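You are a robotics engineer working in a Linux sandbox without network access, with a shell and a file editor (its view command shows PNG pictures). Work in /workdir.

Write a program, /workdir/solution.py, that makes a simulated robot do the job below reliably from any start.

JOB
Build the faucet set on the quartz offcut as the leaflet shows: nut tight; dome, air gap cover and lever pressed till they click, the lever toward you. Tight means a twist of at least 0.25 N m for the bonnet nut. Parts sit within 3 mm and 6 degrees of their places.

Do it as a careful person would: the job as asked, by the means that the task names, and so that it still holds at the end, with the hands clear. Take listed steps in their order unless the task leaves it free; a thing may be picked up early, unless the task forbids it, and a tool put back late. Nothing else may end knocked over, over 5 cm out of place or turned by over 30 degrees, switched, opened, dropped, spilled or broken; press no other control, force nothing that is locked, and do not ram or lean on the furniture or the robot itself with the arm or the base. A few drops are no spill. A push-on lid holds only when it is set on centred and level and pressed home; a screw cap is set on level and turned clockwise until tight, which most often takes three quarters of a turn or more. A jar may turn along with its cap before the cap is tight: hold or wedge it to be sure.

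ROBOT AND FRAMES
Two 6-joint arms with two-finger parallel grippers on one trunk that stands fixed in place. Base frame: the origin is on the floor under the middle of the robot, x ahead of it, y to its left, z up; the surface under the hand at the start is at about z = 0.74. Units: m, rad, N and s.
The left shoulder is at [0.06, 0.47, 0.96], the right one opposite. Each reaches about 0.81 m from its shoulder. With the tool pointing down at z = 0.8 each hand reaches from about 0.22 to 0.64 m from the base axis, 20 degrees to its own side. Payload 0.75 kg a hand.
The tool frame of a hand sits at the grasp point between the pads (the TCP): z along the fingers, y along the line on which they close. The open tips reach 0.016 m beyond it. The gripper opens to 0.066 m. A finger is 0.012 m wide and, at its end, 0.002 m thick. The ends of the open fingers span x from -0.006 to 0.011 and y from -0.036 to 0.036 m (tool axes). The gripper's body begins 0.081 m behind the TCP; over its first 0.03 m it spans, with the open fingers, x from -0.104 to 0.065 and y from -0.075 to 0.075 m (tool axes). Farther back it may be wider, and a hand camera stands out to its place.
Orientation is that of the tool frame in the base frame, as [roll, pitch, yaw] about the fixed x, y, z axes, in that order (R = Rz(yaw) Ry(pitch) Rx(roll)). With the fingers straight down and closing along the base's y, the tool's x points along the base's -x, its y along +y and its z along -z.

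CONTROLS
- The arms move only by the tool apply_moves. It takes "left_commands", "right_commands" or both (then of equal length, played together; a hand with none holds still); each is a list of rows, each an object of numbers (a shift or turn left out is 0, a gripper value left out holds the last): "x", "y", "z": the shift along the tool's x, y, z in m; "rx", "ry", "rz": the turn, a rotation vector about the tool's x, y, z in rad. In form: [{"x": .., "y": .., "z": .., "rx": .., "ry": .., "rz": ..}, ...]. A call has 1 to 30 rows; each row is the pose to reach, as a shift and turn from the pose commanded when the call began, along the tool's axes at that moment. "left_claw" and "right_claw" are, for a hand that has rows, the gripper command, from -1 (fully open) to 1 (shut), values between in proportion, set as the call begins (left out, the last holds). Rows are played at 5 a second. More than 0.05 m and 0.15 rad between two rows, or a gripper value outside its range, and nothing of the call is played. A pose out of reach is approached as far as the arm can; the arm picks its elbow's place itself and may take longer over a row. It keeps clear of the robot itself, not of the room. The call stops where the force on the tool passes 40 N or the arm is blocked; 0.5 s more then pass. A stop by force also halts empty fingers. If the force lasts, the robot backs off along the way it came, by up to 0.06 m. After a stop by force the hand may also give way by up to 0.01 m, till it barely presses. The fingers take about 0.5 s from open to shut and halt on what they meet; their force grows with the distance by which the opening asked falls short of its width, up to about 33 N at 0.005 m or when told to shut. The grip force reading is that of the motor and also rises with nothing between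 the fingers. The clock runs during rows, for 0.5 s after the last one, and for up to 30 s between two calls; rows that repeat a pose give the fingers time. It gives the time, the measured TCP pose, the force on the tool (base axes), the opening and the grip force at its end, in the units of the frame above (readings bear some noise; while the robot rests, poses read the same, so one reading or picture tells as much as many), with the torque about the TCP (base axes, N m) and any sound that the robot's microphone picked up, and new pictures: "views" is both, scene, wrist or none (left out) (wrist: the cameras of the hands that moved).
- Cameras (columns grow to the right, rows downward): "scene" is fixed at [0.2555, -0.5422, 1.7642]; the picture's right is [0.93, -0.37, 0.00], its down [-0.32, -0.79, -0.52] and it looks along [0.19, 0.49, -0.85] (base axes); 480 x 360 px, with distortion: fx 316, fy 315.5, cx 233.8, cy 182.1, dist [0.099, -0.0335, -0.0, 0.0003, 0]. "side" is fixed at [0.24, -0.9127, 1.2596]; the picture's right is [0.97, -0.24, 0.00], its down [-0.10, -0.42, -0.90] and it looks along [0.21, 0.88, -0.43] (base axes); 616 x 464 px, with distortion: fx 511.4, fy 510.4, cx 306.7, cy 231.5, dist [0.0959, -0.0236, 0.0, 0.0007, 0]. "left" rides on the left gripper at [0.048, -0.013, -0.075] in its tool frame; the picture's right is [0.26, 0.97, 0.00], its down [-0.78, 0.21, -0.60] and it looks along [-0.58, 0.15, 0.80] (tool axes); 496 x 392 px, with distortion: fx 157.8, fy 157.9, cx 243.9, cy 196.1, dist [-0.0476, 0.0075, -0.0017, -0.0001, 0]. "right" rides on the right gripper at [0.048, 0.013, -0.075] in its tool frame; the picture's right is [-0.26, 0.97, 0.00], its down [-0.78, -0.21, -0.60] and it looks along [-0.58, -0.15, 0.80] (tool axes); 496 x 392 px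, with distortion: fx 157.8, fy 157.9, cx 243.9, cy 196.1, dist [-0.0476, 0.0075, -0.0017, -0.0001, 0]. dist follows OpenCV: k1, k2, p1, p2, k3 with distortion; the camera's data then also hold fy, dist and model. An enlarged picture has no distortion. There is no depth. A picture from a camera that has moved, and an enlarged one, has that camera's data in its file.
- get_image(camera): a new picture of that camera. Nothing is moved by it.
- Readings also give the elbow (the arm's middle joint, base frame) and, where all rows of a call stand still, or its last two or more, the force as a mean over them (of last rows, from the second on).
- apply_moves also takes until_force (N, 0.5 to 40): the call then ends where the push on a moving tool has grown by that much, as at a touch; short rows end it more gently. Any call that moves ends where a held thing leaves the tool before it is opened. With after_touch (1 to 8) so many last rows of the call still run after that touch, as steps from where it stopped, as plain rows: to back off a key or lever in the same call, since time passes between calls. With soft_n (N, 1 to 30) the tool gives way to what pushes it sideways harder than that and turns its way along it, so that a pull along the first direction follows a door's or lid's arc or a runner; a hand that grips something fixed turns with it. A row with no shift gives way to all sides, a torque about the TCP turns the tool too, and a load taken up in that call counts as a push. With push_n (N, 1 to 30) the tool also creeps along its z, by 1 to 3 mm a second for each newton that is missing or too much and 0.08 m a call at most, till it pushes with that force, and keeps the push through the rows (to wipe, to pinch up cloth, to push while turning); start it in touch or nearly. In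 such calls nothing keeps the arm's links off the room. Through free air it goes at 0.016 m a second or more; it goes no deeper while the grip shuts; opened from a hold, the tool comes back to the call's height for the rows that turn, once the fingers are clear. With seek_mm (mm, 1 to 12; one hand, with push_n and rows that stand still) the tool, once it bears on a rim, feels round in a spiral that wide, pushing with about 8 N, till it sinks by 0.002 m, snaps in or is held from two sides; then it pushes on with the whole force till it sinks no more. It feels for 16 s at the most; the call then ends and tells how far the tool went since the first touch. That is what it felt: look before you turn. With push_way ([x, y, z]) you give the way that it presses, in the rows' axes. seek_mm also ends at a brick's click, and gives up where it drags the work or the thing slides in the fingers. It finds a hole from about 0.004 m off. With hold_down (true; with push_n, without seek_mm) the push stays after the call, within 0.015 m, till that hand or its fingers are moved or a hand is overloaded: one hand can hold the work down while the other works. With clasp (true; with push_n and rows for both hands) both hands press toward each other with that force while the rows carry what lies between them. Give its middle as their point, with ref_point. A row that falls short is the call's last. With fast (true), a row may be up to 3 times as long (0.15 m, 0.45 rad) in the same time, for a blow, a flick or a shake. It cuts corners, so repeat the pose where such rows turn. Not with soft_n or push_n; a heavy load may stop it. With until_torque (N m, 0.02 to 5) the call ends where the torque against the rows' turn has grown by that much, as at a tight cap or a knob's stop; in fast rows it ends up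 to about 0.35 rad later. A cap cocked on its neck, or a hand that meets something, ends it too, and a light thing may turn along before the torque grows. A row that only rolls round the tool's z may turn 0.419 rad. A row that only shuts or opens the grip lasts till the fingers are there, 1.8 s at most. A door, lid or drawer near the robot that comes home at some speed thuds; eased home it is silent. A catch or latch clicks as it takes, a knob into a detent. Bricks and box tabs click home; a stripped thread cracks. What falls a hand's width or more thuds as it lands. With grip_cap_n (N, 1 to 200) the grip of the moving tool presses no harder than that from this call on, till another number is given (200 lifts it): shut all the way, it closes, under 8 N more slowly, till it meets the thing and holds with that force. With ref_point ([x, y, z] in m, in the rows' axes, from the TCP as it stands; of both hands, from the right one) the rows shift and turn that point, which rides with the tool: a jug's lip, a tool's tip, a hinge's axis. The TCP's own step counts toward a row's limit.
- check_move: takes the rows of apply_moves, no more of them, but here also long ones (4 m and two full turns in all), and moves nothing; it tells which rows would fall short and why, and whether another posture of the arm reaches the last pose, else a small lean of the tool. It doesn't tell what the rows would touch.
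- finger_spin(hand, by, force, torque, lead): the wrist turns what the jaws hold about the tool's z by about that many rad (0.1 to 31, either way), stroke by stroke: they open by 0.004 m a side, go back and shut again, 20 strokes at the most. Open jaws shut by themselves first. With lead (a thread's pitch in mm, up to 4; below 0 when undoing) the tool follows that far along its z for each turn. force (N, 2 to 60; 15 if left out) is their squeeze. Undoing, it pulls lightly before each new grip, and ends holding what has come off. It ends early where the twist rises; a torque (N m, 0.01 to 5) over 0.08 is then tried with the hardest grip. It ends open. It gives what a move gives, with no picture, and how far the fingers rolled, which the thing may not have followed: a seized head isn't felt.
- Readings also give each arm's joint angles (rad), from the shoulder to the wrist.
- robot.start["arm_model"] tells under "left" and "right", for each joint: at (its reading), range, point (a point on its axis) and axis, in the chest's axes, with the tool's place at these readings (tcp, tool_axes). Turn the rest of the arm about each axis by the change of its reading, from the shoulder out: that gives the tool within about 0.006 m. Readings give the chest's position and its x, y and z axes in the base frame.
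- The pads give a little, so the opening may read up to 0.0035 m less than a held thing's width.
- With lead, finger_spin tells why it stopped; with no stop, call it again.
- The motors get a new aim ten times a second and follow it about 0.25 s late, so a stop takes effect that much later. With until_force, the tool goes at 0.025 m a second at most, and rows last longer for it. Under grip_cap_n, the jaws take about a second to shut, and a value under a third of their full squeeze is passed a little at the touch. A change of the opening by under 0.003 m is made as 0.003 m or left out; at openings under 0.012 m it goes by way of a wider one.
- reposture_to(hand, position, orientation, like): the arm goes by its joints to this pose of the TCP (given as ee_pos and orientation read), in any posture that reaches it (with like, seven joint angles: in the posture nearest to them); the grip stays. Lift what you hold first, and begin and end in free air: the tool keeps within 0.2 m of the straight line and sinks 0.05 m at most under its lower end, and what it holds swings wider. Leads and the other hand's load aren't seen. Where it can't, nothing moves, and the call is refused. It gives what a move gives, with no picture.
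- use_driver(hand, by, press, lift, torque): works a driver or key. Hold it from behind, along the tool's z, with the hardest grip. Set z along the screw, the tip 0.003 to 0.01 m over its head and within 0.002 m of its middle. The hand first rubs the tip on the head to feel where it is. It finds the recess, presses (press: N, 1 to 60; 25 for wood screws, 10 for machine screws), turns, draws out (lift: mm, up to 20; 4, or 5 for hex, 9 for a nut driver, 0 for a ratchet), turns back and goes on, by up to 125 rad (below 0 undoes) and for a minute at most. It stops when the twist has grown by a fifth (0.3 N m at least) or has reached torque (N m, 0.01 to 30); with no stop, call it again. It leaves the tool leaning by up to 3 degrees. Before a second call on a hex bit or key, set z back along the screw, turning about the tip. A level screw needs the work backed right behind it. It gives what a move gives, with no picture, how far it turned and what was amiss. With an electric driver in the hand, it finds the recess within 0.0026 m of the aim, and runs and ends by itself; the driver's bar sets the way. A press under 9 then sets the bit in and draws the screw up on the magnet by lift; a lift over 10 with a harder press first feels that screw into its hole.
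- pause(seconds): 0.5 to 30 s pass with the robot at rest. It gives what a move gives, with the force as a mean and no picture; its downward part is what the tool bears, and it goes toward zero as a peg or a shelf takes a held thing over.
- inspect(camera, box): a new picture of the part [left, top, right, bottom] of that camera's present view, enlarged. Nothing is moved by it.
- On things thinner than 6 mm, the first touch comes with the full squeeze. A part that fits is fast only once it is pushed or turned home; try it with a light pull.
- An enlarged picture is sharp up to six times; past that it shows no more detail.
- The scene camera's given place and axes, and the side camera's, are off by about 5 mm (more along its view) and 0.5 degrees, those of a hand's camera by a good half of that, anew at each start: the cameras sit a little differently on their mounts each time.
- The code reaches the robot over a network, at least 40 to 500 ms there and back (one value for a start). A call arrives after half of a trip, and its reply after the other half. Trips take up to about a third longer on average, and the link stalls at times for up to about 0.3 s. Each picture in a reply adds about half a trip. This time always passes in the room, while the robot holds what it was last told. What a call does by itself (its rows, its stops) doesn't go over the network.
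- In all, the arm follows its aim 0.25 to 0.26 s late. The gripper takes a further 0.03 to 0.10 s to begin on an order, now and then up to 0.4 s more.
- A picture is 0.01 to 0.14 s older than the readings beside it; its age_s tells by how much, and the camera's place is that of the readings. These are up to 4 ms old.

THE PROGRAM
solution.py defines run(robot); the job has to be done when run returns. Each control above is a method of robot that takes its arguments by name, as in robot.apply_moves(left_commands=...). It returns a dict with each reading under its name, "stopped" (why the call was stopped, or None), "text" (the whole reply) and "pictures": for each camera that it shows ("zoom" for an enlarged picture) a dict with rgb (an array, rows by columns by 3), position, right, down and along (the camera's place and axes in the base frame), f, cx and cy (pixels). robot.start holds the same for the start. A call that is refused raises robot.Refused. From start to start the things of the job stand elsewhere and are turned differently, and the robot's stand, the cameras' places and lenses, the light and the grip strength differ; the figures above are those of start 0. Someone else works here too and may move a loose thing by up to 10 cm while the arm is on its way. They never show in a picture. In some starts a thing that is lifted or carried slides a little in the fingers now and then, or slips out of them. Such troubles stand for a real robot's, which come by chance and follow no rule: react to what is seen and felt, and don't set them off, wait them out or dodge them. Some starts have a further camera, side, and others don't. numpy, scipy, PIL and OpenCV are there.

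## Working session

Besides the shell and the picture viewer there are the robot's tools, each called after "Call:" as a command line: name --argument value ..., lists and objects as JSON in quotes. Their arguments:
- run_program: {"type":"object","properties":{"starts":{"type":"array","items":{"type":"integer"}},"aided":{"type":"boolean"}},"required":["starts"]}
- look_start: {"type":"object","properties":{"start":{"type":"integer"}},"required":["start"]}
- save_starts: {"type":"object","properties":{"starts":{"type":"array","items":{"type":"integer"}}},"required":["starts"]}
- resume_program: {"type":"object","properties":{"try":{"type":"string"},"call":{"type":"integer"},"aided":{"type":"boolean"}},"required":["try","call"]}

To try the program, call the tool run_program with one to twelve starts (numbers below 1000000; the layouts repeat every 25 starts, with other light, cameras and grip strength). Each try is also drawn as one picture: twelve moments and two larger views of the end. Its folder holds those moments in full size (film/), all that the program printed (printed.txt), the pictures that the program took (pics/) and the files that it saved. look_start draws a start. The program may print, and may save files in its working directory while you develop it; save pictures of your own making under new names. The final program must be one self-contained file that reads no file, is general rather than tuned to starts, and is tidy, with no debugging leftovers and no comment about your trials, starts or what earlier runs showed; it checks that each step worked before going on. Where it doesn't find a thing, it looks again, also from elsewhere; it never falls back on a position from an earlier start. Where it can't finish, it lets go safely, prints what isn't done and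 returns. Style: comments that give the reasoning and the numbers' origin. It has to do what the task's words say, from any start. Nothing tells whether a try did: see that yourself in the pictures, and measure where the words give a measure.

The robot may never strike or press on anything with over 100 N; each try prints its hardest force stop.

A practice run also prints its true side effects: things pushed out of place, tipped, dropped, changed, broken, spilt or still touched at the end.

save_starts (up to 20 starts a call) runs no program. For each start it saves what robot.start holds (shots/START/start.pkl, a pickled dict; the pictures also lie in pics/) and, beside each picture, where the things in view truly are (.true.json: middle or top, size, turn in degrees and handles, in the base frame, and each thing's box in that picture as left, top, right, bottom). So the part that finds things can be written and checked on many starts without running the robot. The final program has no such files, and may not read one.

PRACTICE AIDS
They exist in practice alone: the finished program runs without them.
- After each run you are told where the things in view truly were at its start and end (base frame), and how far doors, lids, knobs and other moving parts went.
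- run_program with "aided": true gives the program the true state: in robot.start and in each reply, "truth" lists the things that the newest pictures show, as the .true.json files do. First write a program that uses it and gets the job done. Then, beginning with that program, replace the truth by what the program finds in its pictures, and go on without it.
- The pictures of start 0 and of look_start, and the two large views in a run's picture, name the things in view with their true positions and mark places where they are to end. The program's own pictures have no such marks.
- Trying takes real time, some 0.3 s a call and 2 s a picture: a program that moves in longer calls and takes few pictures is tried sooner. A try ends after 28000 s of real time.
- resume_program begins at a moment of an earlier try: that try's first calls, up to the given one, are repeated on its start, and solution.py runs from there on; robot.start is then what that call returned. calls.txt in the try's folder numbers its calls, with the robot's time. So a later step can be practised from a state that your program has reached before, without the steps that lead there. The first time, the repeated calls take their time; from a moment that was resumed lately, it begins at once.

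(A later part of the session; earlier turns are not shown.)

```bash
cd /workdir; cat src/i_hands.py
```

```text
# ----------------------------------------------------------------------------
# Handling the parts
# ----------------------------------------------------------------------------

# The nut sinks 1.5 mm a turn and is home after four turns.
PITCH, NUT_HOME = 1.5 * MM, 68.3 * MM


class Hands(Eyes):
    @staticmethod
    def upward(tool):
        """The way up along which fingers leave a part without rubbing on it."""
        return unit(Z - tool[2, 1] * tool[:3, 1])

    def rise(self, arm, height, **options):
        arm.follow(arm.line(moved(arm.tool(), height * self.upward(arm.tool()))), speed=0.06, rest=1, **options)

    def approach(self, arm, part, grasp):
        """Comes down on a part with open fingers, looking at it twice on the way."""
        def over(height):
            tool = part.T @ grasp.pose
            return moved(tool, height * self.upward(tool))

        top = max(apply(part.T, part.shape.hull)[:, 2].max(), 0, part.clear * part.on_post(part.T))
        self.travel(arm, arm.joints(over(top + 0.03 - over(0)[2, 3])), WIDEST)
        self.sight(arm, part, 4 * MM)
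        arm.follow(arm.line(over(0.022)), speed=0.08, opening=grasp.opening, rest=1)
        if self.sight(arm, part, 2.5 * MM) > 9 * MM:
            raise Trouble(f"the {part.name} has been moved")
        arm.follow(arm.line(over(0.012)), speed=0.05, rest=1)
        arm.follow(arm.line(over(MM)), speed=0.03, rest=1)
        arm.settle(over(0), 1.2 * MM)
        note("at grasp", off=difference(arm.tool(), over(0)) * 1000)
        if norm(difference(arm.tool(), over(0))[:3]) > 5 * MM:
            raise Trouble(f"the hand doesn't get to the {part.name}")

    def shut(self, arm, part, grasp, force=200):
        arm.set_grip(0, 4 if force == 200 else 6, grip_cap_n=force)
        note("gripped", width=arm.width * 1000, wanted=grasp.width * 1000, force=arm.reply[arm.side + "_gripper_force"])
        if force == 200:
            self.check_grip(arm, part, grasp)

    def pick(self, arm, part, grasp):
        self.approach(arm, part, grasp)
        self.shut(arm, part, grasp)
        self.held, self.hold, self.grasp, self.holder = part, inverse(arm.tool()) @ part.T, grasp, arm
        arm.follow(arm.line(raised(arm.tool(), part.lift)), speed=0.05, rest=1)

    def release(self, rise):
        arm, part = self.holder, self.held
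        part.T, self.held = arm.tool() @ self.hold, None
        arm.set_grip(self.grasp.opening, 2)
        self.rise(arm, rise)

    def put(self, site):
        """Sets the held part down for a new grip."""
        arm, part = self.holder, self.held
        self.travel(arm, arm.joints(raised(site @ inverse(self.hold), 0.03)))
        self.sight_held()
        goal = site @ inverse(self.hold)
        goal = raised(goal, max(-1 * MM, 0.5 * MM - self.headroom(arm, goal, self.grasp.opening)))
        arm.follow(arm.line(raised(goal, 6 * MM)), speed=0.05, rest=1)
        for _ in range(3):
            arm.follow([arm.joints(goal)], speed=0.02, rest=1)
            note("put", off=difference(arm.tool(), goal) * 1000)
            if difference(arm.tool(), goal)[2] < 1.8 * MM:
                break
        self.release(0.04)
        part.T = moved(site, (part.T - site)[:3, 3] * [1, 1, 0])

    def insert(self, site):
        """Lowers the held part over its post, presses it and lets go."""
        arm, part, planned, clicks = self.holder, self.held, self.hold, self.holder.clicks

        def at(z, shift=(0, 0, 0), turn=0):
            return moved(raised(site, z - site[2, 3]), shift, turn * Z) @ inverse(self.hold)

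        def height():
            return (arm.tool() @ self.hold)[2, 3]

        def look():
            self.sight_entry()
            if angle_between(self.hold[:3, 2], planned[:3, 2]) > 12 * DEG or norm((self.hold - planned)[:3, 3]) > 8 * MM:
                raise Trouble(f"the {part.name} has shifted in the fingers")

        self.travel(arm, arm.joints(at(part.clear + 12 * MM)))
        look()
        if part.clear > part.entry:
            arm.settle(at(part.clear + 6 * MM), 2 * MM, 3)
            arm.follow(arm.line(at(part.entry + 8 * MM)), speed=0.04, rest=1)
            look()
        arm.settle(at(part.entry + 5 * MM), 1 * MM, 4)
        note("settled", off=difference(arm.tool(), at(part.entry + 5 * MM)) * 1000)

        # The arm is soft (about 3 mm a newton), so a part that catches is pushed only lightly.
        drop = overreach(inverse(self.hold))
        bottom, entered, stalls = site[2, 3] + drop, part.entry - 8 * MM, 0
        rest = np.linspace(entered, bottom + (MM if drop else -2 * MM), 2 + int((entered - bottom) / 0.012))
        for z in np.r_[part.entry, part.entry - 4 * MM, rest]:
            arm.follow([arm.joints(at(z))], speed=0.03, rest=1)
            note("down", z=z * 1000, off=difference(arm.tool(), at(z)) * 1000, F=np.array(arm.reply[arm.side + "_ft_force"]))
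            if z == entered:
                # A part that has caught on one side swings in the fingers instead of stopping them.
                hold = self.hold
                look()
                self.hold = hold
            while height() > max(z + 3.5 * MM, bottom + 5 * MM):
                stalls += 1
                if stalls > 5:
                    raise Trouble(f"the {part.name} jams")
                look()
                here = height()
                arm.settle(at(here + 3 * MM), 1 * MM, 3)
                # Feels for the way in along a circle, a keyed part turning to and fro as well.
                vigour = min(stalls, 3)
                radius, turn = 0.8 * MM * vigour, 3 * DEG * vigour * (part.facing == "keyed")
                circle = [at(here - MM, radius * spin(Z, phase)[0], turn * np.sin(phase)) for phase in np.arange(9) * np.pi / 4]
                arm.follow(arm.joints(np.array([at(here - MM)] + circle)), speed=0.02, force=-2 * vigour * Z)
                arm.follow([arm.joints(at(min(z, height())))], speed=0.03, rest=1)
                note("wiggled", stalls=stalls, before=here * 1000, after=height() * 1000)
        if not drop:
            self.bear_down(arm, np.linspace(0, part.press, 2 + part.press // 7)[1:], clicks)
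        part.fast = bool(part.presses) and arm.clicks > clicks
        self.release(max(0.03, part.clear + 0.02 - arm.tool()[2, 3]))

    @staticmethod
    def bear_down(arm, forces, clicks):
        """Presses ever harder till there is a click, and eases off again."""
        for force in forces:
            if arm.clicks == clicks and not arm.reply["stopped"]:
                arm.bear(-force * Z)
                note("press", N=force, z=arm.tool()[2, 3] * 1000, F=np.array(arm.reply[arm.side + "_ft_force"]), w=arm.width * 1000)
        arm.bear()

    def press(self, part):
        """Presses on a part's top with the fingertips, harder than a pinch can."""
        arm, grasp, _ = self.sweep(part, part.presses, 0)
        clicks = arm.clicks
        self.approach(arm, part, grasp)
        arm.follow([arm.joints(raised(part.T @ grasp.pose, -6 * MM))], speed=0.02, rest=1)
        self.bear_down(arm, (8, 16, 24, 30, 36, 50), clicks)
        part.fast = arm.clicks > clicks
        self.rise(arm, 0.03)

    @staticmethod
    def arc(arm, part, grasp, start, end):
        """Readings along the way of a grasp as the part turns about its axis."""
        turns = np.linspace(start, end, 2 + int(abs(end - start) / (8 * DEG)))[1:]
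        return arm.joints(part.T @ pose(R=spin(Z, turns)) @ grasp.pose)

    def tighten(self, nut):
        """Screws the nut down by strokes round its axis.

        The slab is loose, and a hand that went on turning a tight nut would
        drag it along. So the strokes are made with a light grip, which slips
        at about 0.2 N m, till the nut sinks no more.
        """
        arm, grasp, turn = self.sweep(nut, nut.handles, -150 * DEG)
        note("sweep", arm=arm.side, turn=turn / DEG, tilt=np.arccos(-grasp.pose[2, 2]) / DEG)
        yaw, before = bearing(nut.T[:3, 0]), np.inf
        self.approach(arm, nut, grasp)
        for _ in range(int(7 * 2 * np.pi / -turn)):
            # Seen from one posture, the height repeats to 0.05 mm.
            self.measure(nut, [arm.look(nut.T[:3, 3], 0.065)])
            nut.T = pose(nut.T[2, 3] * Z, spin(Z, yaw))
            sunk, before = before - nut.T[2, 3], nut.T[2, 3]
            if sunk < 0.3 * PITCH * -turn / (2 * np.pi):
                nut.fast = self.withstands(arm, nut, grasp, turn)
                if nut.fast:
                    break
            arm.settle(nut.T @ grasp.pose, 1.5 * MM, 3)
            self.shut(arm, nut, grasp, 8)
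            for start, end in pairwise(np.linspace(0, turn, 4)):
                arm.follow(self.arc(arm, nut, grasp, start, end), speed=0.13, force=-2 * Z, rest=1)
                # Fingers that slip begin to drag the nut sideways; on a free one they stray 2.5 mm at most.
                if norm((arm.tool() - nut.T @ pose(R=spin(Z, end)) @ grasp.pose)[:2, 3]) > 4 * MM:
                    break
            note("stroke", z=before * 1000, end=end / DEG, M=arm.reply[arm.side + "_moment"][2], off=difference(arm.tool(), nut.T @ pose(R=spin(Z, end)) @ grasp.pose) * 1000)
            arm.follow([arm.q], opening=WIDEST, rest=1)
            arm.follow(self.arc(arm, nut, grasp, end, 0), rest=1)
        self.rise(arm, 0.06)

    def withstands(self, arm, nut, grasp, turn):
        """Twists the nut with the hardest grip, following it as it yields. Returns
        whether the twist read 0.5 N m three times: the 0.25 N m asked for, and the
        0.25 N m of joint friction that turning a free nut reads."""
        # Shoulder and elbow have the most friction: this is done where they needn't move.
        turns = np.linspace(0, turn, 16)
        q = arm.joints(nut.T @ pose(R=spin(Z, turns)) @ grasp.pose)
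        k = np.abs(np.diff(q, axis=0)[:, 1:3]).sum(1).argmin()
        way = np.clip((q[k + 1] - q[k]) / (turns[0] - turns[1]) / 0.2, -1, 1)
        arm.follow(self.arc(arm, nut, grasp, 0, turns[k]), rest=1)
        arm.settle(nut.T @ pose(R=spin(Z, turns[k])) @ grasp.pose, 1.5 * MM, 3)
        self.shut(arm, nut, grasp)
        twists = []
        while len(twists) < 10 and sum(twist > 0.5 for twist in twists) < 3:
            arm.bear(twist=-0.9 * Z, way=way)
            twists.append(arm.reply[arm.side + "_moment"][2])
            note("twist", yaw=bearing(arm.tool()[:3, 1]) / DEG, M=np.array(arm.reply[arm.side + "_moment"]) * 100, nut=truth(self, "nut"), slab=truth(self, "quartz"))
        arm.bear()
        arm.set_grip(WIDEST, 2)
        arm.follow(self.arc(arm, nut, grasp, turns[k], 0), rest=1)
        return sum(twist > 0.5 for twist in twists) == 3

    def swivel(self, part):
        """Turns a mounted part till its front faces the robot."""
        # Half the tolerance, for its turn and for its middle's place; a little more after each try.
        allowed = min(3 * DEG, 1.5 * MM / abs(part.shape.middle[0]))
        for ease in np.linspace(0, 1.5 * DEG, 6):
            if abs(bearing(part.T[:3, 0])) < allowed + ease:
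                return
            arm, grasp, turn = self.sweep(part, part.handles, -bearing(part.T[:3, 0]))
            note("swivel", arm=arm.side, turn=turn / DEG)
            self.approach(arm, part, grasp)
            self.shut(arm, part, grasp, 12)
            arm.follow(self.arc(arm, part, grasp, 0, turn), speed=0.08, rest=1)
            part.T = part.T @ pose(R=spin(Z, turn))
            arm.settle(part.T @ grasp.pose, 1.5 * MM, 3)
            arm.set_grip(grasp.opening, 2)
            self.rise(arm, 0.03)
            self.measure(part)
        raise Trouble(f"the {part.name} doesn't stay turned toward the robot")

    def fasten(self, part):
        """Finishes a part that is on its post. Returns False if it has to be taken off and set on anew."""
        def within(height):
            return part.T[2, 3] < part.seat[2, 3] + height and part.T[2, 2] > np.cos(5 * DEG)

        self.measure(part)
        if part.shape is NUT and within(2.5 * MM):
            self.tighten(part)
            self.measure(part)
            if not part.fast or part.T[2, 3] > NUT_HOME + 2 * MM:
                raise Trouble("the nut isn't tight")
        for _ in range(2):
            if part.presses and not part.fast and within(8 * MM):
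                self.press(part)
                self.measure(part)
        if not (part.fast if part.presses else within(2.5 * MM)):
            return False
        if part.facing == "swivels":
            self.swivel(part)
        part.T = pose(NUT_HOME * Z if part.shape is NUT else part.seat[:3, 3], spin(Z, bearing(part.T[:3, 0])))
        part.mounted = True
        return True

    def recover(self):
        """Takes all force off, and lifts the hands clear of what they were at."""
        for arm in self.arms:
            if not arm.parked:
                arm.follow([arm.q], rest=1, may_stop=True)
                part, rise = self.held if arm is self.holder else None, 0.04
                if part:
                    part.T = arm.tool() @ self.hold
                    if arm.width > self.grasp.width / 2:
                        self.grasp = self.grasp._replace(width=arm.width)
                        rise = part.lift if part.on_post(part.T) else 0.01
                    else:
                        self.held, part.T = None, part.T if part.on_post(part.T) else dropped(part.shape, part.T)
                elif arm.grip == 0 and arm.width > 2 * MM:
                    arm.set_grip(min(arm.width + 0.014, WIDEST), may_stop=True)
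                self.rise(arm, rise, may_stop=True)
                with suppress(self.robot.Refused):
                    arm.synchronise()

    def lay_aside(self):
        """Sets the held part down just as it hangs in the fingers."""
        arm, part = self.holder, self.held
        part.T = arm.tool() @ self.hold
        spots = np.unique([apply(T, part.shape.middle).round(3) for T in self.stagings(part)], axis=0)
        sites = np.array([dropped(part.shape, moved(orbit(part.T, part.middle, yaw * Z), spot - part.middle))
                          for spot in spots for yaw in YAWS])
        tools, cloud = sites @ inverse(self.hold), self.cloud(part)
        tools = raised(tools, np.maximum(-self.headroom(arm, tools), 0))
        tree, cost = cKDTree(cloud), awkwardness(arm.joints(tools)) + 20 * tools[:, 2, 3]
        for k in np.argsort(cost)[:np.isfinite(cost).sum()]:
            if min(self.room(arm, tools[k], cloud), tree.query(apply(sites[k], part.shape.cloud))[0].min()) > 10 * MM:
                return self.put(sites[k])
        raise Trouble(f"there is no place to put the {part.name} down")

    def mount(self, part):
        """Brings a part to its seat and fastens it, starting over after any trouble."""
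        shunned, tries, reason = [], 0, f"the {part.name} doesn't go home"
        for _ in range(14):
            try:
                if not self.held:
                    if part.T is None or not part.on_post(part.T):
                        self.locate(part)
                    elif self.fasten(part):
                        return
                    leg = self.plan(part, shunned, part.sure)
                    if leg is None:
                        raise Trouble(f"no grip brings the {part.name} to its seat")
                    shunned.append((leg.arm, part.T @ leg.grasp.pose))
                    self.pick(leg.arm, part, leg.grasp)
                    tries = 0
                self.sight_held()
                # A grip that has failed twice, or on a cartridge whose key wasn't seen, is given up.
                leg = self.plan(part, direct=part.sure and tries < 2)
                tries += 1
                if leg is None or tries > 4:
                    self.lay_aside()
                elif leg.final:
                    self.insert(leg.site)
                else:
                    self.put(leg.site)
            except (Trouble, self.robot.Refused) as trouble:
                note("TROUBLE", what=trouble)
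                reason = str(trouble)
                self.recover()
        raise Trouble(reason)

    def prepare(self):
        """Calibrates both arms and finds the parts."""
        left, right = self.arms
        for arm in self.arms:
            arm.assume(pose([0.55, 0, 0.74 - TABLE_TOP * MM]))
            arm.synchronise()
            arm.find_tips()
        self.find_slab(right)
        self.calibrate(right)
        left.assume(right.root @ inverse(right.base))
        self.calibrate(left)
        self.survey()

    def review(self):
        """Later steps may have brushed against what swivels."""
        for part in self.parts:
            if part.facing == "swivels":
                self.mount(part)

    def withdraw(self):
        """Puts down what is held and draws both arms back."""
        for step in [self.lay_aside] * bool(self.held) + [partial(self.travel, arm, PARKED) for arm in self.arms if not arm.parked]:
            try:
                step()
            except (Trouble, self.robot.Refused) as trouble:
                print("While withdrawing:", trouble)
                self.recover()
```

```bash
cd /workdir; cat src/h_eyes.py; cat src/f_parts.py; cat src/j_run.py
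```

```text
# ----------------------------------------------------------------------------
# Looking: for the slab, for loose parts, and at a part in or under the hand
# ----------------------------------------------------------------------------

# Places to look at, on one side of the slab (mm); together they take in the
# board and the table round it. The second set lies between the first.
SURVEYS = [(-150, 130), (-150, 380), (120, 400), (130, 190)], [(-200, 20), (-200, 280), (-40, 500), (10, 270), (200, 330)]
# Edge support is 0.36 or more for a right pose of the slab, and 0.32 at most for a wrong one.
SUPPORTED = 0.33
# The evidence for a part in view is 3 to 35, and mostly under 2.5 where there is none.
PLAIN = 2.5


class Eyes(Workplace):
    @staticmethod
    def slab_in(picture, guesses, reach):
        """The best fit of the slab near the guesses: support, pose, information."""
        fits = []
        for T in guesses:
            T, information = fit([picture], SLAB, picture.align(SLAB, T, reach), doubt(0.02, 0.08), (6, 4, 2, 1.2))
            support, count = picture.support(SLAB, T)
            fits.append((support * ramp(count, 0, 300), T, information))       # a mere corner proves nothing
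        return max(fits, key=lambda f: f[0])

    @staticmethod
    def misviews(picture, T):
        """Before calibration the camera may be rolled by 6 degrees, and 20 mm too near or far."""
        along = picture.T[:3, 2]
        return [moved(T, depth * along, roll * along) for roll in (0, -0.05, 0.05, -0.1, 0.1) for depth in (0, -0.02, 0.02)]

    def find_slab(self, arm):
        """Looks over the table for the brass body with the slab's outline round it."""
        for y in 0, -0.2, 0.2:
            arm.assume(pose([0.55, y, 0.74 - TABLE_TOP * MM]))       # the table is at 0.74 m
            self.travel(arm, next(self.viewpoints(arm, 0 * Z, (0.45, 0.38))))
            picture = arm.look(0 * Z, 0.26)
            _, _, sizes, middles = cv2.connectedComponentsWithStats((picture.colours[BRASS] > 0.5).astype(np.uint8))
            places = picture.at_height(middles[1 + np.argsort(-sizes[1:, cv2.CC_STAT_AREA])], 0.04) - 0.04 * Z
            for place in places[norm(places) < 0.25][:4]:
                support, T, information = self.slab_in(picture, self.misviews(picture, pose(place)), 20)
                note("find slab", picture, [(SLAB, T)], support=support, off=difference(T, IDENTITY) * 1000)
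                if support > SUPPORTED:
                    arm.learn(picture, T, information)
                    return
        raise Trouble("the quartz offcut isn't to be seen")

    def calibrate(self, arm):
        """Ties the arm's readings to the slab, by pictures from postures far apart."""
        choices = np.array(list(self.viewpoints(arm, 0.02 * Z, (0.24, 0.32, 0.4))))
        choices = choices[arm.tool(choices)[:, 2, 3] > 0.11]
        q, visited = choices[0], []
        for _ in range(10):
            self.travel(arm, q)
            picture = arm.look(0.02 * Z, 0.15)
            guesses = self.misviews(picture, IDENTITY)
            support, T, information = self.slab_in(picture, *((guesses, 50) if len(arm.sightings) < 4 else (guesses[:3], 14)))
            note("calibrate", picture, [(SLAB, T)], support=support, off=difference(T, IDENTITY) * 1000)
            if support > SUPPORTED:
                arm.learn(picture, T, information)
            if len(arm.sightings) == 7:
                return
            visited.append(q)
            q = choices[norm((choices[:, None] - visited) * [2, 2, 1, 1, 1, 0.5]).min(1).argmax()]
        raise Trouble(f"the {arm.side} camera doesn't make out the slab")

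    def views(self, point, radius, distances, slants=(0, 20, 40)):
        """Pictures of a point from ever new directions, the steepest first."""
        for arm in sorted(self.arms, key=lambda arm: norm(arm.base[:3, 3] - point) + 0.08 * arm.parked):
            choices = np.array(list(self.viewpoints(arm, point, distances, slants))).reshape(-1, 6)
            ways = unit(arm.camera(choices)[:, :3, 3] - point)
            merit, novelty = 0.3 * ways[:, 2] - np.linspace(0, 0.1, len(ways)), np.full(len(ways), 0.6)
            while len(ways) and novelty.max() > 0.15:
                k = np.argmax(merit + novelty)
                self.travel(arm, choices[k], WIDEST)
                yield arm.look(point, radius)
                novelty = np.minimum(novelty, angle_between(ways, ways[k]))

    def identify(self, pictures, sought):
        """Updates the poses of the parts sought from pictures. Returns those not found."""
        if not pictures:
            return sought
        known = [(SLAB, IDENTITY)] + [(p.shape, p.T) for p in self.parts if p.T is not None and p not in sought]
        for picture in pictures:
            picture.scene = picture.scene[:1] + known
            picture.claim(picture.scene)
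        if len(self.leaflet) > 1:
            self.leaflet = [(LEAFLET, leaflet_place(pictures))]
        for picture in pictures:
            picture.claim(self.leaflet)
            picture.scene += self.leaflet + [(STANDS, IDENTITY)]
        missing, shapes = list(sought), [p.shape for p in sought]
        # Either kind of ring passes for the other unless both are tried.
        if any(ring in shapes for ring in RINGS):
            shapes += {p.shape for p in self.parts if p.shape in RINGS and p.shape not in shapes and not p.mounted}
        for shape, T in recognise(pictures, shapes, [(p.shape, p.T) for p in sought if p.T is not None]):
            matches = [p for p in missing if p.shape is shape]
            if matches:
                part = min(matches, key=lambda p: 1 if p.T is None else norm((p.T - T)[:3, 3]))
                part.T, part.sure = T, shape is not CARTRIDGE or key_shown(pictures, T)[1] > 10
                missing.remove(part)
            if not missing:
                break
        for picture in pictures: note("identify", picture, [(p.shape, p.T) for p in sought if p not in missing], missing=[p.name for p in missing])
        return missing

    def survey(self):
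        """Looks all over the board for the loose parts. Those not found have no pose afterward."""
        missing = [part for part in self.parts if not part.mounted]
        for places in SURVEYS:
            sides = (1, -1) if self.arms[1].parked else (-1, 1)
            points = [np.array([x, side * y, -45]) * MM for side in sides for x, y in places]
            missing = self.identify([p for point in points for p in islice(self.views(point, 0.16, (0.4, 0.34)), 2)], missing)
            for part in missing:
                part.T = None
            if not missing:
                return

    def locate(self, part):
        """Finds a loose part's exact pose: where it was, else round there, else anywhere."""
        def closely():
            views = self.views(part.middle, part.shape.radius + 0.04, (0.26, 0.32))
            if self.identify(list(islice(views, 2)), [part]):
                return False
            # The cartridge's key may face away, and its square stem leaves four ways for it to be turned.
            for _ in range(3):
                if not part.sure:
                    self.identify(list(islice(views, 1)), [part])
            return True

        if part.T is not None:
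            if closely():
                return
            near = [p for p in self.parts if not p.mounted and (p.T is None or norm(p.middle - part.middle) < 0.1)]
            pictures = list(islice(self.views(part.middle, 0.13 + part.shape.radius, (0.4, 0.34)), 2))
            if part not in self.identify(pictures, near) and closely():
                return
        self.survey()
        if part.T is None:
            raise Trouble(f"the {part.name} isn't to be found")
        closely()

    def sight(self, arm, part, spread):
        """Refines a resting part's pose from just above it. Returns how far off it was."""
        middle = part.middle
        picture = arm.look(middle, part.shape.radius + 4 * spread)
        picture.scene += self.scene(part)
        prior = doubt_about(pose(middle), part.T, [spread, spread, 1.5 * MM], [0.03, 0.03, 0.06])
        T, evidence = hunt([picture], part.shape, part.T, prior, orbit(part.T, middle, fanned(0.05, 0.15, 9)[:, None] * Z),
                           (4 * spread, 4 * spread, 1.5 * MM))
        note("sight " + part.name, picture, [(part.shape, T), (part.shape, part.T)], ev=evidence, like=likeness([picture], part.shape, T), off=difference(T, part.T) * 1000)
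        if evidence < PLAIN or likeness([picture], part.shape, T) < 0.65:
            raise Trouble(f"the {part.name} isn't where it was")
        part.T = T
        return norm(part.middle - middle)

    def sight_held(self, picture=None):
        """Refines the held part's pose in the hand, in which it may have slid or swung."""
        part, arm = self.held, self.holder
        self.check_grip(arm, part, self.grasp)
        picture = picture or arm.look(apply(arm.tool() @ self.hold, part.shape.middle), part.shape.radius + 0.015)
        picture.scene += self.scene(part)
        tool = arm.tool()
        expected, pinch = tool @ self.hold, tool @ pose(PINCH)
        # The fingers centre a part; it is freest to turn about the line on which they close.
        prior = doubt_about(pinch, expected, [1.5 * MM, 0.8 * MM, 1.5 * MM], [0.02, 0.03, 0.02])
        poses = orbit(expected, pinch[:3, 3], fanned(0.06, 0.9, 41)[:, None] * tool[:3, 1])
        T, evidence = hunt([picture], part.shape, expected, prior, poses, (10 * MM, 3 * MM, 10 * MM), tool[:3, :3])
        note("held " + part.name, picture, [(part.shape, T), (part.shape, expected)], ev=evidence, off=difference(inverse(tool) @ T, self.hold) * 1000, w=arm.width * 1000)
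        self.hold = inverse(tool) @ T

    @staticmethod
    def check_grip(arm, part, grasp):
        # The pads give by up to 3.5 mm.
        if not -5 * MM < arm.width - grasp.width < 3 * MM:
            raise Trouble(f"the {part.name} isn't properly between the fingers")

    def anchor(self, picture, part, T):
        """Ties a picture of a part at T to the slab in it.

        The slab is loose and may have slid, and the calibration leaves about
        1 mm. So the frame is moved, level, to where the part's seat seems to be.
        """
        built = Assembly(SLAB, [(p.shape, p.T) for p in self.parts if p.mounted and p is not part])
        hand, tool = picture.scene[0]
        picture.scene = [(hand, tool), (part.shape, T)]
        slab, evidence = hunt([picture], built, IDENTITY, doubt([MM, MM, 0.7 * MM], [0.003, 0.003, 0.004]),
                              pose(R=spin(Z, fanned(0.02, 0.15, 9))), (20 * MM, 20 * MM, 0), loyalty=1)
        note("seat " + part.name, picture, [(SLAB, slab), (part.shape, T)], ev=evidence, slab=difference(slab, IDENTITY) * 1000)
        picture.T = inverse(slab) @ picture.T
        picture.scene = [(hand, inverse(slab) @ tool)] + built.members
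        entry = np.r_[part.seat[:2, 3], part.entry]
        level = pose((apply(slab, entry) - entry) * [1, 1, 0]) @ orbit(IDENTITY, entry, rotvec(slab) * Z)
        for arm in self.arms:
            arm.reframe(level)
        for other in self.parts:
            if other.T is not None and not other.on_post(other.T):
                other.T = inverse(level) @ other.T
        return picture

    def sight_entry(self):
        """Looks at the held part and its seat together."""
        part, arm = self.held, self.holder
        picture = arm.look((arm.tool() @ self.hold)[:3, 3], np.clip(2 * part.shape.radius, 0.065, 0.11))
        self.sight_held(picture)
        self.anchor(picture, part, arm.tool() @ self.hold)

    def measure(self, part, pictures=None):
        """Finds how high a part is on its post and how it is turned, from the
        pictures given or from two sides. One that isn't there has no pose afterward."""
        if pictures is None:
            radius = part.shape.radius + 0.04
            pictures = islice(self.views(part.middle, radius, 0.16 + radius * np.array([0.5, 1]), (35, 55)), 2)
        pictures = [self.anchor(picture, part, part.T) for picture in pictures]
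        low, high = part.seat[2, 3] - 0.008, part.entry + 0.005
        turns = bearing(part.T[:3, 0]) + (fanned(0.15, 1.5, 49) if part.facing else np.zeros(1))
        expected = pose(np.r_[part.seat[:2, 3], part.T[2, 3]], spin(Z, bearing(part.T[:3, 0])))
        poses = pose(np.r_[part.seat[:2, 3], (low + high) / 2], spin(Z, turns))
        T, evidence = hunt(pictures, part.shape, expected, doubt([0.7 * MM, 0.7 * MM, 2 * MM], [0.02, 0.02, 0.06]), poses,
                           (0, 0, (high - low) / 2))
        for picture in pictures: note("mounted " + part.name, picture, [(part.shape, T)], ev=evidence, T=difference(T, pose(part.seat[:3, 3] * [1, 1, 0])) * [1000, 1000, 1000, 1 / DEG, 1 / DEG, 1 / DEG])
        if evidence < PLAIN:
            part.T, part.mounted = None, False
            raise Trouble(f"the {part.name} isn't on its post")
        part.T = T


# ----------------------------------------------------------------------------
# The parts: where they go and how they can be held
# ----------------------------------------------------------------------------

YAWS = np.arange(-165, 181, 15) * DEG
TILTS = np.array([-45, -30, -15, 0, 12, 22, 30, 37, 44, 51, 58, 70, 90, 110]) * DEG
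TIP_CORNERS = np.array([(x, 0, FINGER_CUTS[0][0]) for x in FINGER_CUTS[0][1]]) * MM

# A way to hold a part: the tool's pose in the part's frame, the spot between
# the fingers that is put on the part, the widths shut and open, a cost, and
# whether it is firm enough to fit the part with.
Grasp = namedtuple("Grasp", "pose pad width opening cost firm", defaults=[True])
# A round stretch of a part that the fingers can close on.
Band = namedtuple("Band", "centre axis radius")


def floor(points):
    """The height of the board or the table under each point."""
    x, y = points[..., 0] / MM, points[..., 1] / MM
    on_board = (x > BOARD_X[0]) & (x < BOARD_X[1]) & (y > BOARD_Y[0]) & (y < BOARD_Y[1])
    return np.where(on_board, BOARD_TOP, TABLE_TOP) * MM


def raised(T, height):
    return moved(T, np.asarray(height)[..., None] * Z)


def overreach(poses):
    """How high a part has to be let go for the fingertips to stay 1 mm above its seat."""
    lowest = (poses[..., 2, :3] @ TIP_CORNERS.T).min(-1) + poses[..., 2, 3]
    return np.where(lowest < -0.1 * MM, MM - lowest, 0)


def band(centre, axis, radius):
    return Band(np.array(centre) * MM, unit(axis), radius * MM)


def grasps_on(shape, band, R, pad, cost, firm=True, spare=16):
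    """The grasp with the tool's axes R on a band, as a list: empty if the hand,
    open or shut, would touch another bit of the part."""
    G, width = pose(band.centre - R @ pad, R), round(2 * band.radius / MM)
    opening = min(width + spare, round(WIDEST / MM))
    rest = shape.cloud[norm(np.cross(shape.cloud - band.centre, band.axis)) > band.radius + 0.8 * MM]
    room = min(gap(palm(1).solids + palm(-1).solids, G, shape.cloud, 6 * MM),
               *(gap(fingers(w).solids, G, rest, 6 * MM) for w in (width, opening)))
    return [Grasp(G, pad, 2 * band.radius, opening * MM, cost + 1 - room / (6 * MM), firm)] if room > 1.5 * MM else []


class Part:
    """A loose part. Lengths are given in mm.

    seat: its origin's place in the finished set.
    entry, clear: the heights of its origin at which it meets what it fits on,
        and at which it passes over everything there.
    holds: bands round its axis, as (height, radius, how far the fingertips may
        reach below the part's bottom).
    limbs: further bands, good enough to carry or turn it by.
    facing: "keyed" if it goes on one way round only, "swivels" if it can be
        turned afterward; a round part has none.
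    press: the push (N) that the hand gives it before letting go.
    top: for a part that clicks, its top's height and the opening with which
        both fingertips land on that top.
    weight, centre: about what it weighs (N), and where.
    """

    def __init__(self, name, shape, seat, entry, holds, clear=None, limbs=(), facing=None, press=4, top=None, weight=0,
                 centre=(0, 0, 0)):
        self.name, self.shape, self.facing, self.press = name, shape, facing, press
        self.seat, self.entry, self.clear = pose(np.array(seat) * MM), entry * MM, (clear or entry) * MM
        self.weight, self.centre = weight, np.array(centre) * MM
        self.bands = [band((0, 0, height), Z, radius) for height, radius, _ in holds] + list(limbs)
        # Its pose; whether that is certain; whether it has clicked or is tight; whether it is finished.
        self.T, self.sure, self.fast, self.mounted = None, False, False, False

        self.grasps = []
        for hold, (height, _, under) in zip(self.bands, holds):
            for tilt in TILTS:
                # The grip's middle lies between the fingertip's lowest corner
                # and the pad's middle, as far up as the room below allows.
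                corner = TIP_CORNERS[0] + ramp(tilt, -0.1, 0.1) * (TIP_CORNERS[1] - TIP_CORNERS[0])
                depth = (corner - PAD) @ [np.sin(tilt), 0, np.cos(tilt)]
                share = min(1, (height + under) * MM / max(depth, 1e-6))
                for R in pointing(YAWS, tilt):
                    self.grasps += grasps_on(shape, hold, R, corner + share * (PAD - corner), 0.6 * (1 - share) + 0.4 * (tilt < 0))
        # Once mounted, the spout is best turned by the far end of its tube.
        self.handles = self.grasps + [grasp for yaw in (0, np.pi) for R in pointing(yaw, TILTS) if shape is SPOUT
                                      for grasp in grasps_on(shape, limbs[-1], R, PAD, -0.5, spare=24)]
        self.presses = [grasp for tilt in TILTS[5:10] for R in pointing(YAWS, tilt) if top
                        for grasp in grasps_on(shape, band((0, 0, top[0] + 4), Z, top[1] / 2), R, TIP_CORNERS[1], 0, spare=0)]

    @property
    def middle(self):
        return apply(self.T, self.shape.middle)

    @property
    def lift(self):
        """How far it has to rise to be off any stand that it may be on."""
        if self.on_post(self.T):
            return max(self.clear + 12 * MM - self.T[2, 3], 0.01)
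        return 0.05 if self.shape is SPOUT else 0.03

    def on_post(self, T):
        """Whether, at the pose T, it is upright over its seat."""
        return norm((T - self.seat)[:2, 3]) < 8 * MM and T[2, 2] > np.cos(20 * DEG) and T[2, 3] > self.seat[2, 3] - 0.012

    def rests(self):
        """The ways it stands or lies by itself on a flat top: poses over the origin."""
        turns = {SPOUT: [rot(-15.2 * DEG * Y)], PUMP: [rot(side * 98 * DEG * X) for side in (1, -1)]}.get(self.shape, [np.eye(3)])
        if self.shape in (CARTRIDGE, COVER) and abs(self.T[2, 2]) < 0.5:      # it may also stay on the side it lies on
            turns.append(rot(swing(self.T[:3, 2], self.T[:3, 2] * [1, 1, 0])) @ self.T[:3, :3])
        return [pose(-np.r_[(R @ self.shape.middle)[:2], (self.shape.hull @ R[2]).min()], R) for R in turns]


def kit():
    """The parts in the leaflet's order."""
    thin = [(2, 27, 4), (2, 27, 0)]
    tube = [band((x, 0, 11.1 - 0.37 * x), (1, 0, -0.37), 10) for x in (-55, -68, -82, -145)]
    handle = [band((x, 0, 15.5 - 0.16 * x), (1, 0, -0.16), 8.1) for x in (-35, -55, -75)]
    return [
        Part("base ring", BASE_RING, (0, 0, 0), 76, [(4, 29, 3), (4, 29, -0.5)]),
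        Part("lower bearing ring", BEARING_RING, (0, 0, 9.8), 76, thin),
        Part("spout", SPOUT, (0, 0, 13.8), 76, [(45, 27, 0)], limbs=tube, facing="swivels", press=15, weight=2,
             centre=(-65, 0, 38)),
        Part("upper bearing ring", BEARING_RING, (0, 0, 61.8), 76, thin),
        Part("cartridge", CARTRIDGE, (0, 0, 51), 76, [(49, 12.45, 0), (28, 17.35, 0)], facing="keyed", press=12,
             weight=0.4, centre=(0, 0, 28)),
        Part("nut", NUT, (0, 0, 74), 86, [(16, 26.35, 0)], clear=124),
        Part("dome", DOME, (0, 0, 90.5), 106, [(6, 26.2, -1)], clear=124, press=24, top=(14, 33)),
        Part("lever", LEVER, (0, 0, 105), 124, [(16, 19.5, -2)], limbs=handle, facing="keyed", press=24, top=(24.6, 16),
             weight=0.8, centre=(-18, 0, 17)),
        Part("air gap cover", COVER, (0, SIDE, 1.5), 42, [(40, 22.5, 0), (30, 22.5, 0)], press=24, top=(52, 16),
             limbs=[band((0, 0, 18), Z, 22.5)], weight=0.5, centre=(0, 0, 30)),
        Part("soap pump", PUMP, (0, -SIDE, -30.5), 14, [(84, 12.9, 0), (55, 12.9, 0)], limbs=[band((0, 0, 35), Z, 5.6)],
             facing="swivels", press=10, weight=0.5, centre=(-3, 0, 62))]


def run(robot):
    hands = Hands(robot)
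    try:
        hands.prepare()
        for part in hands.parts:
            hands.mount(part)
        hands.review()
        print("The faucet set is built.")
    except (Trouble, robot.Refused) as trouble:
        print(f"Stopped: {trouble}.")
        print("Not done:", ", ".join(part.name for part in hands.parts if not part.mounted) or "the last check")
    hands.withdraw()
```

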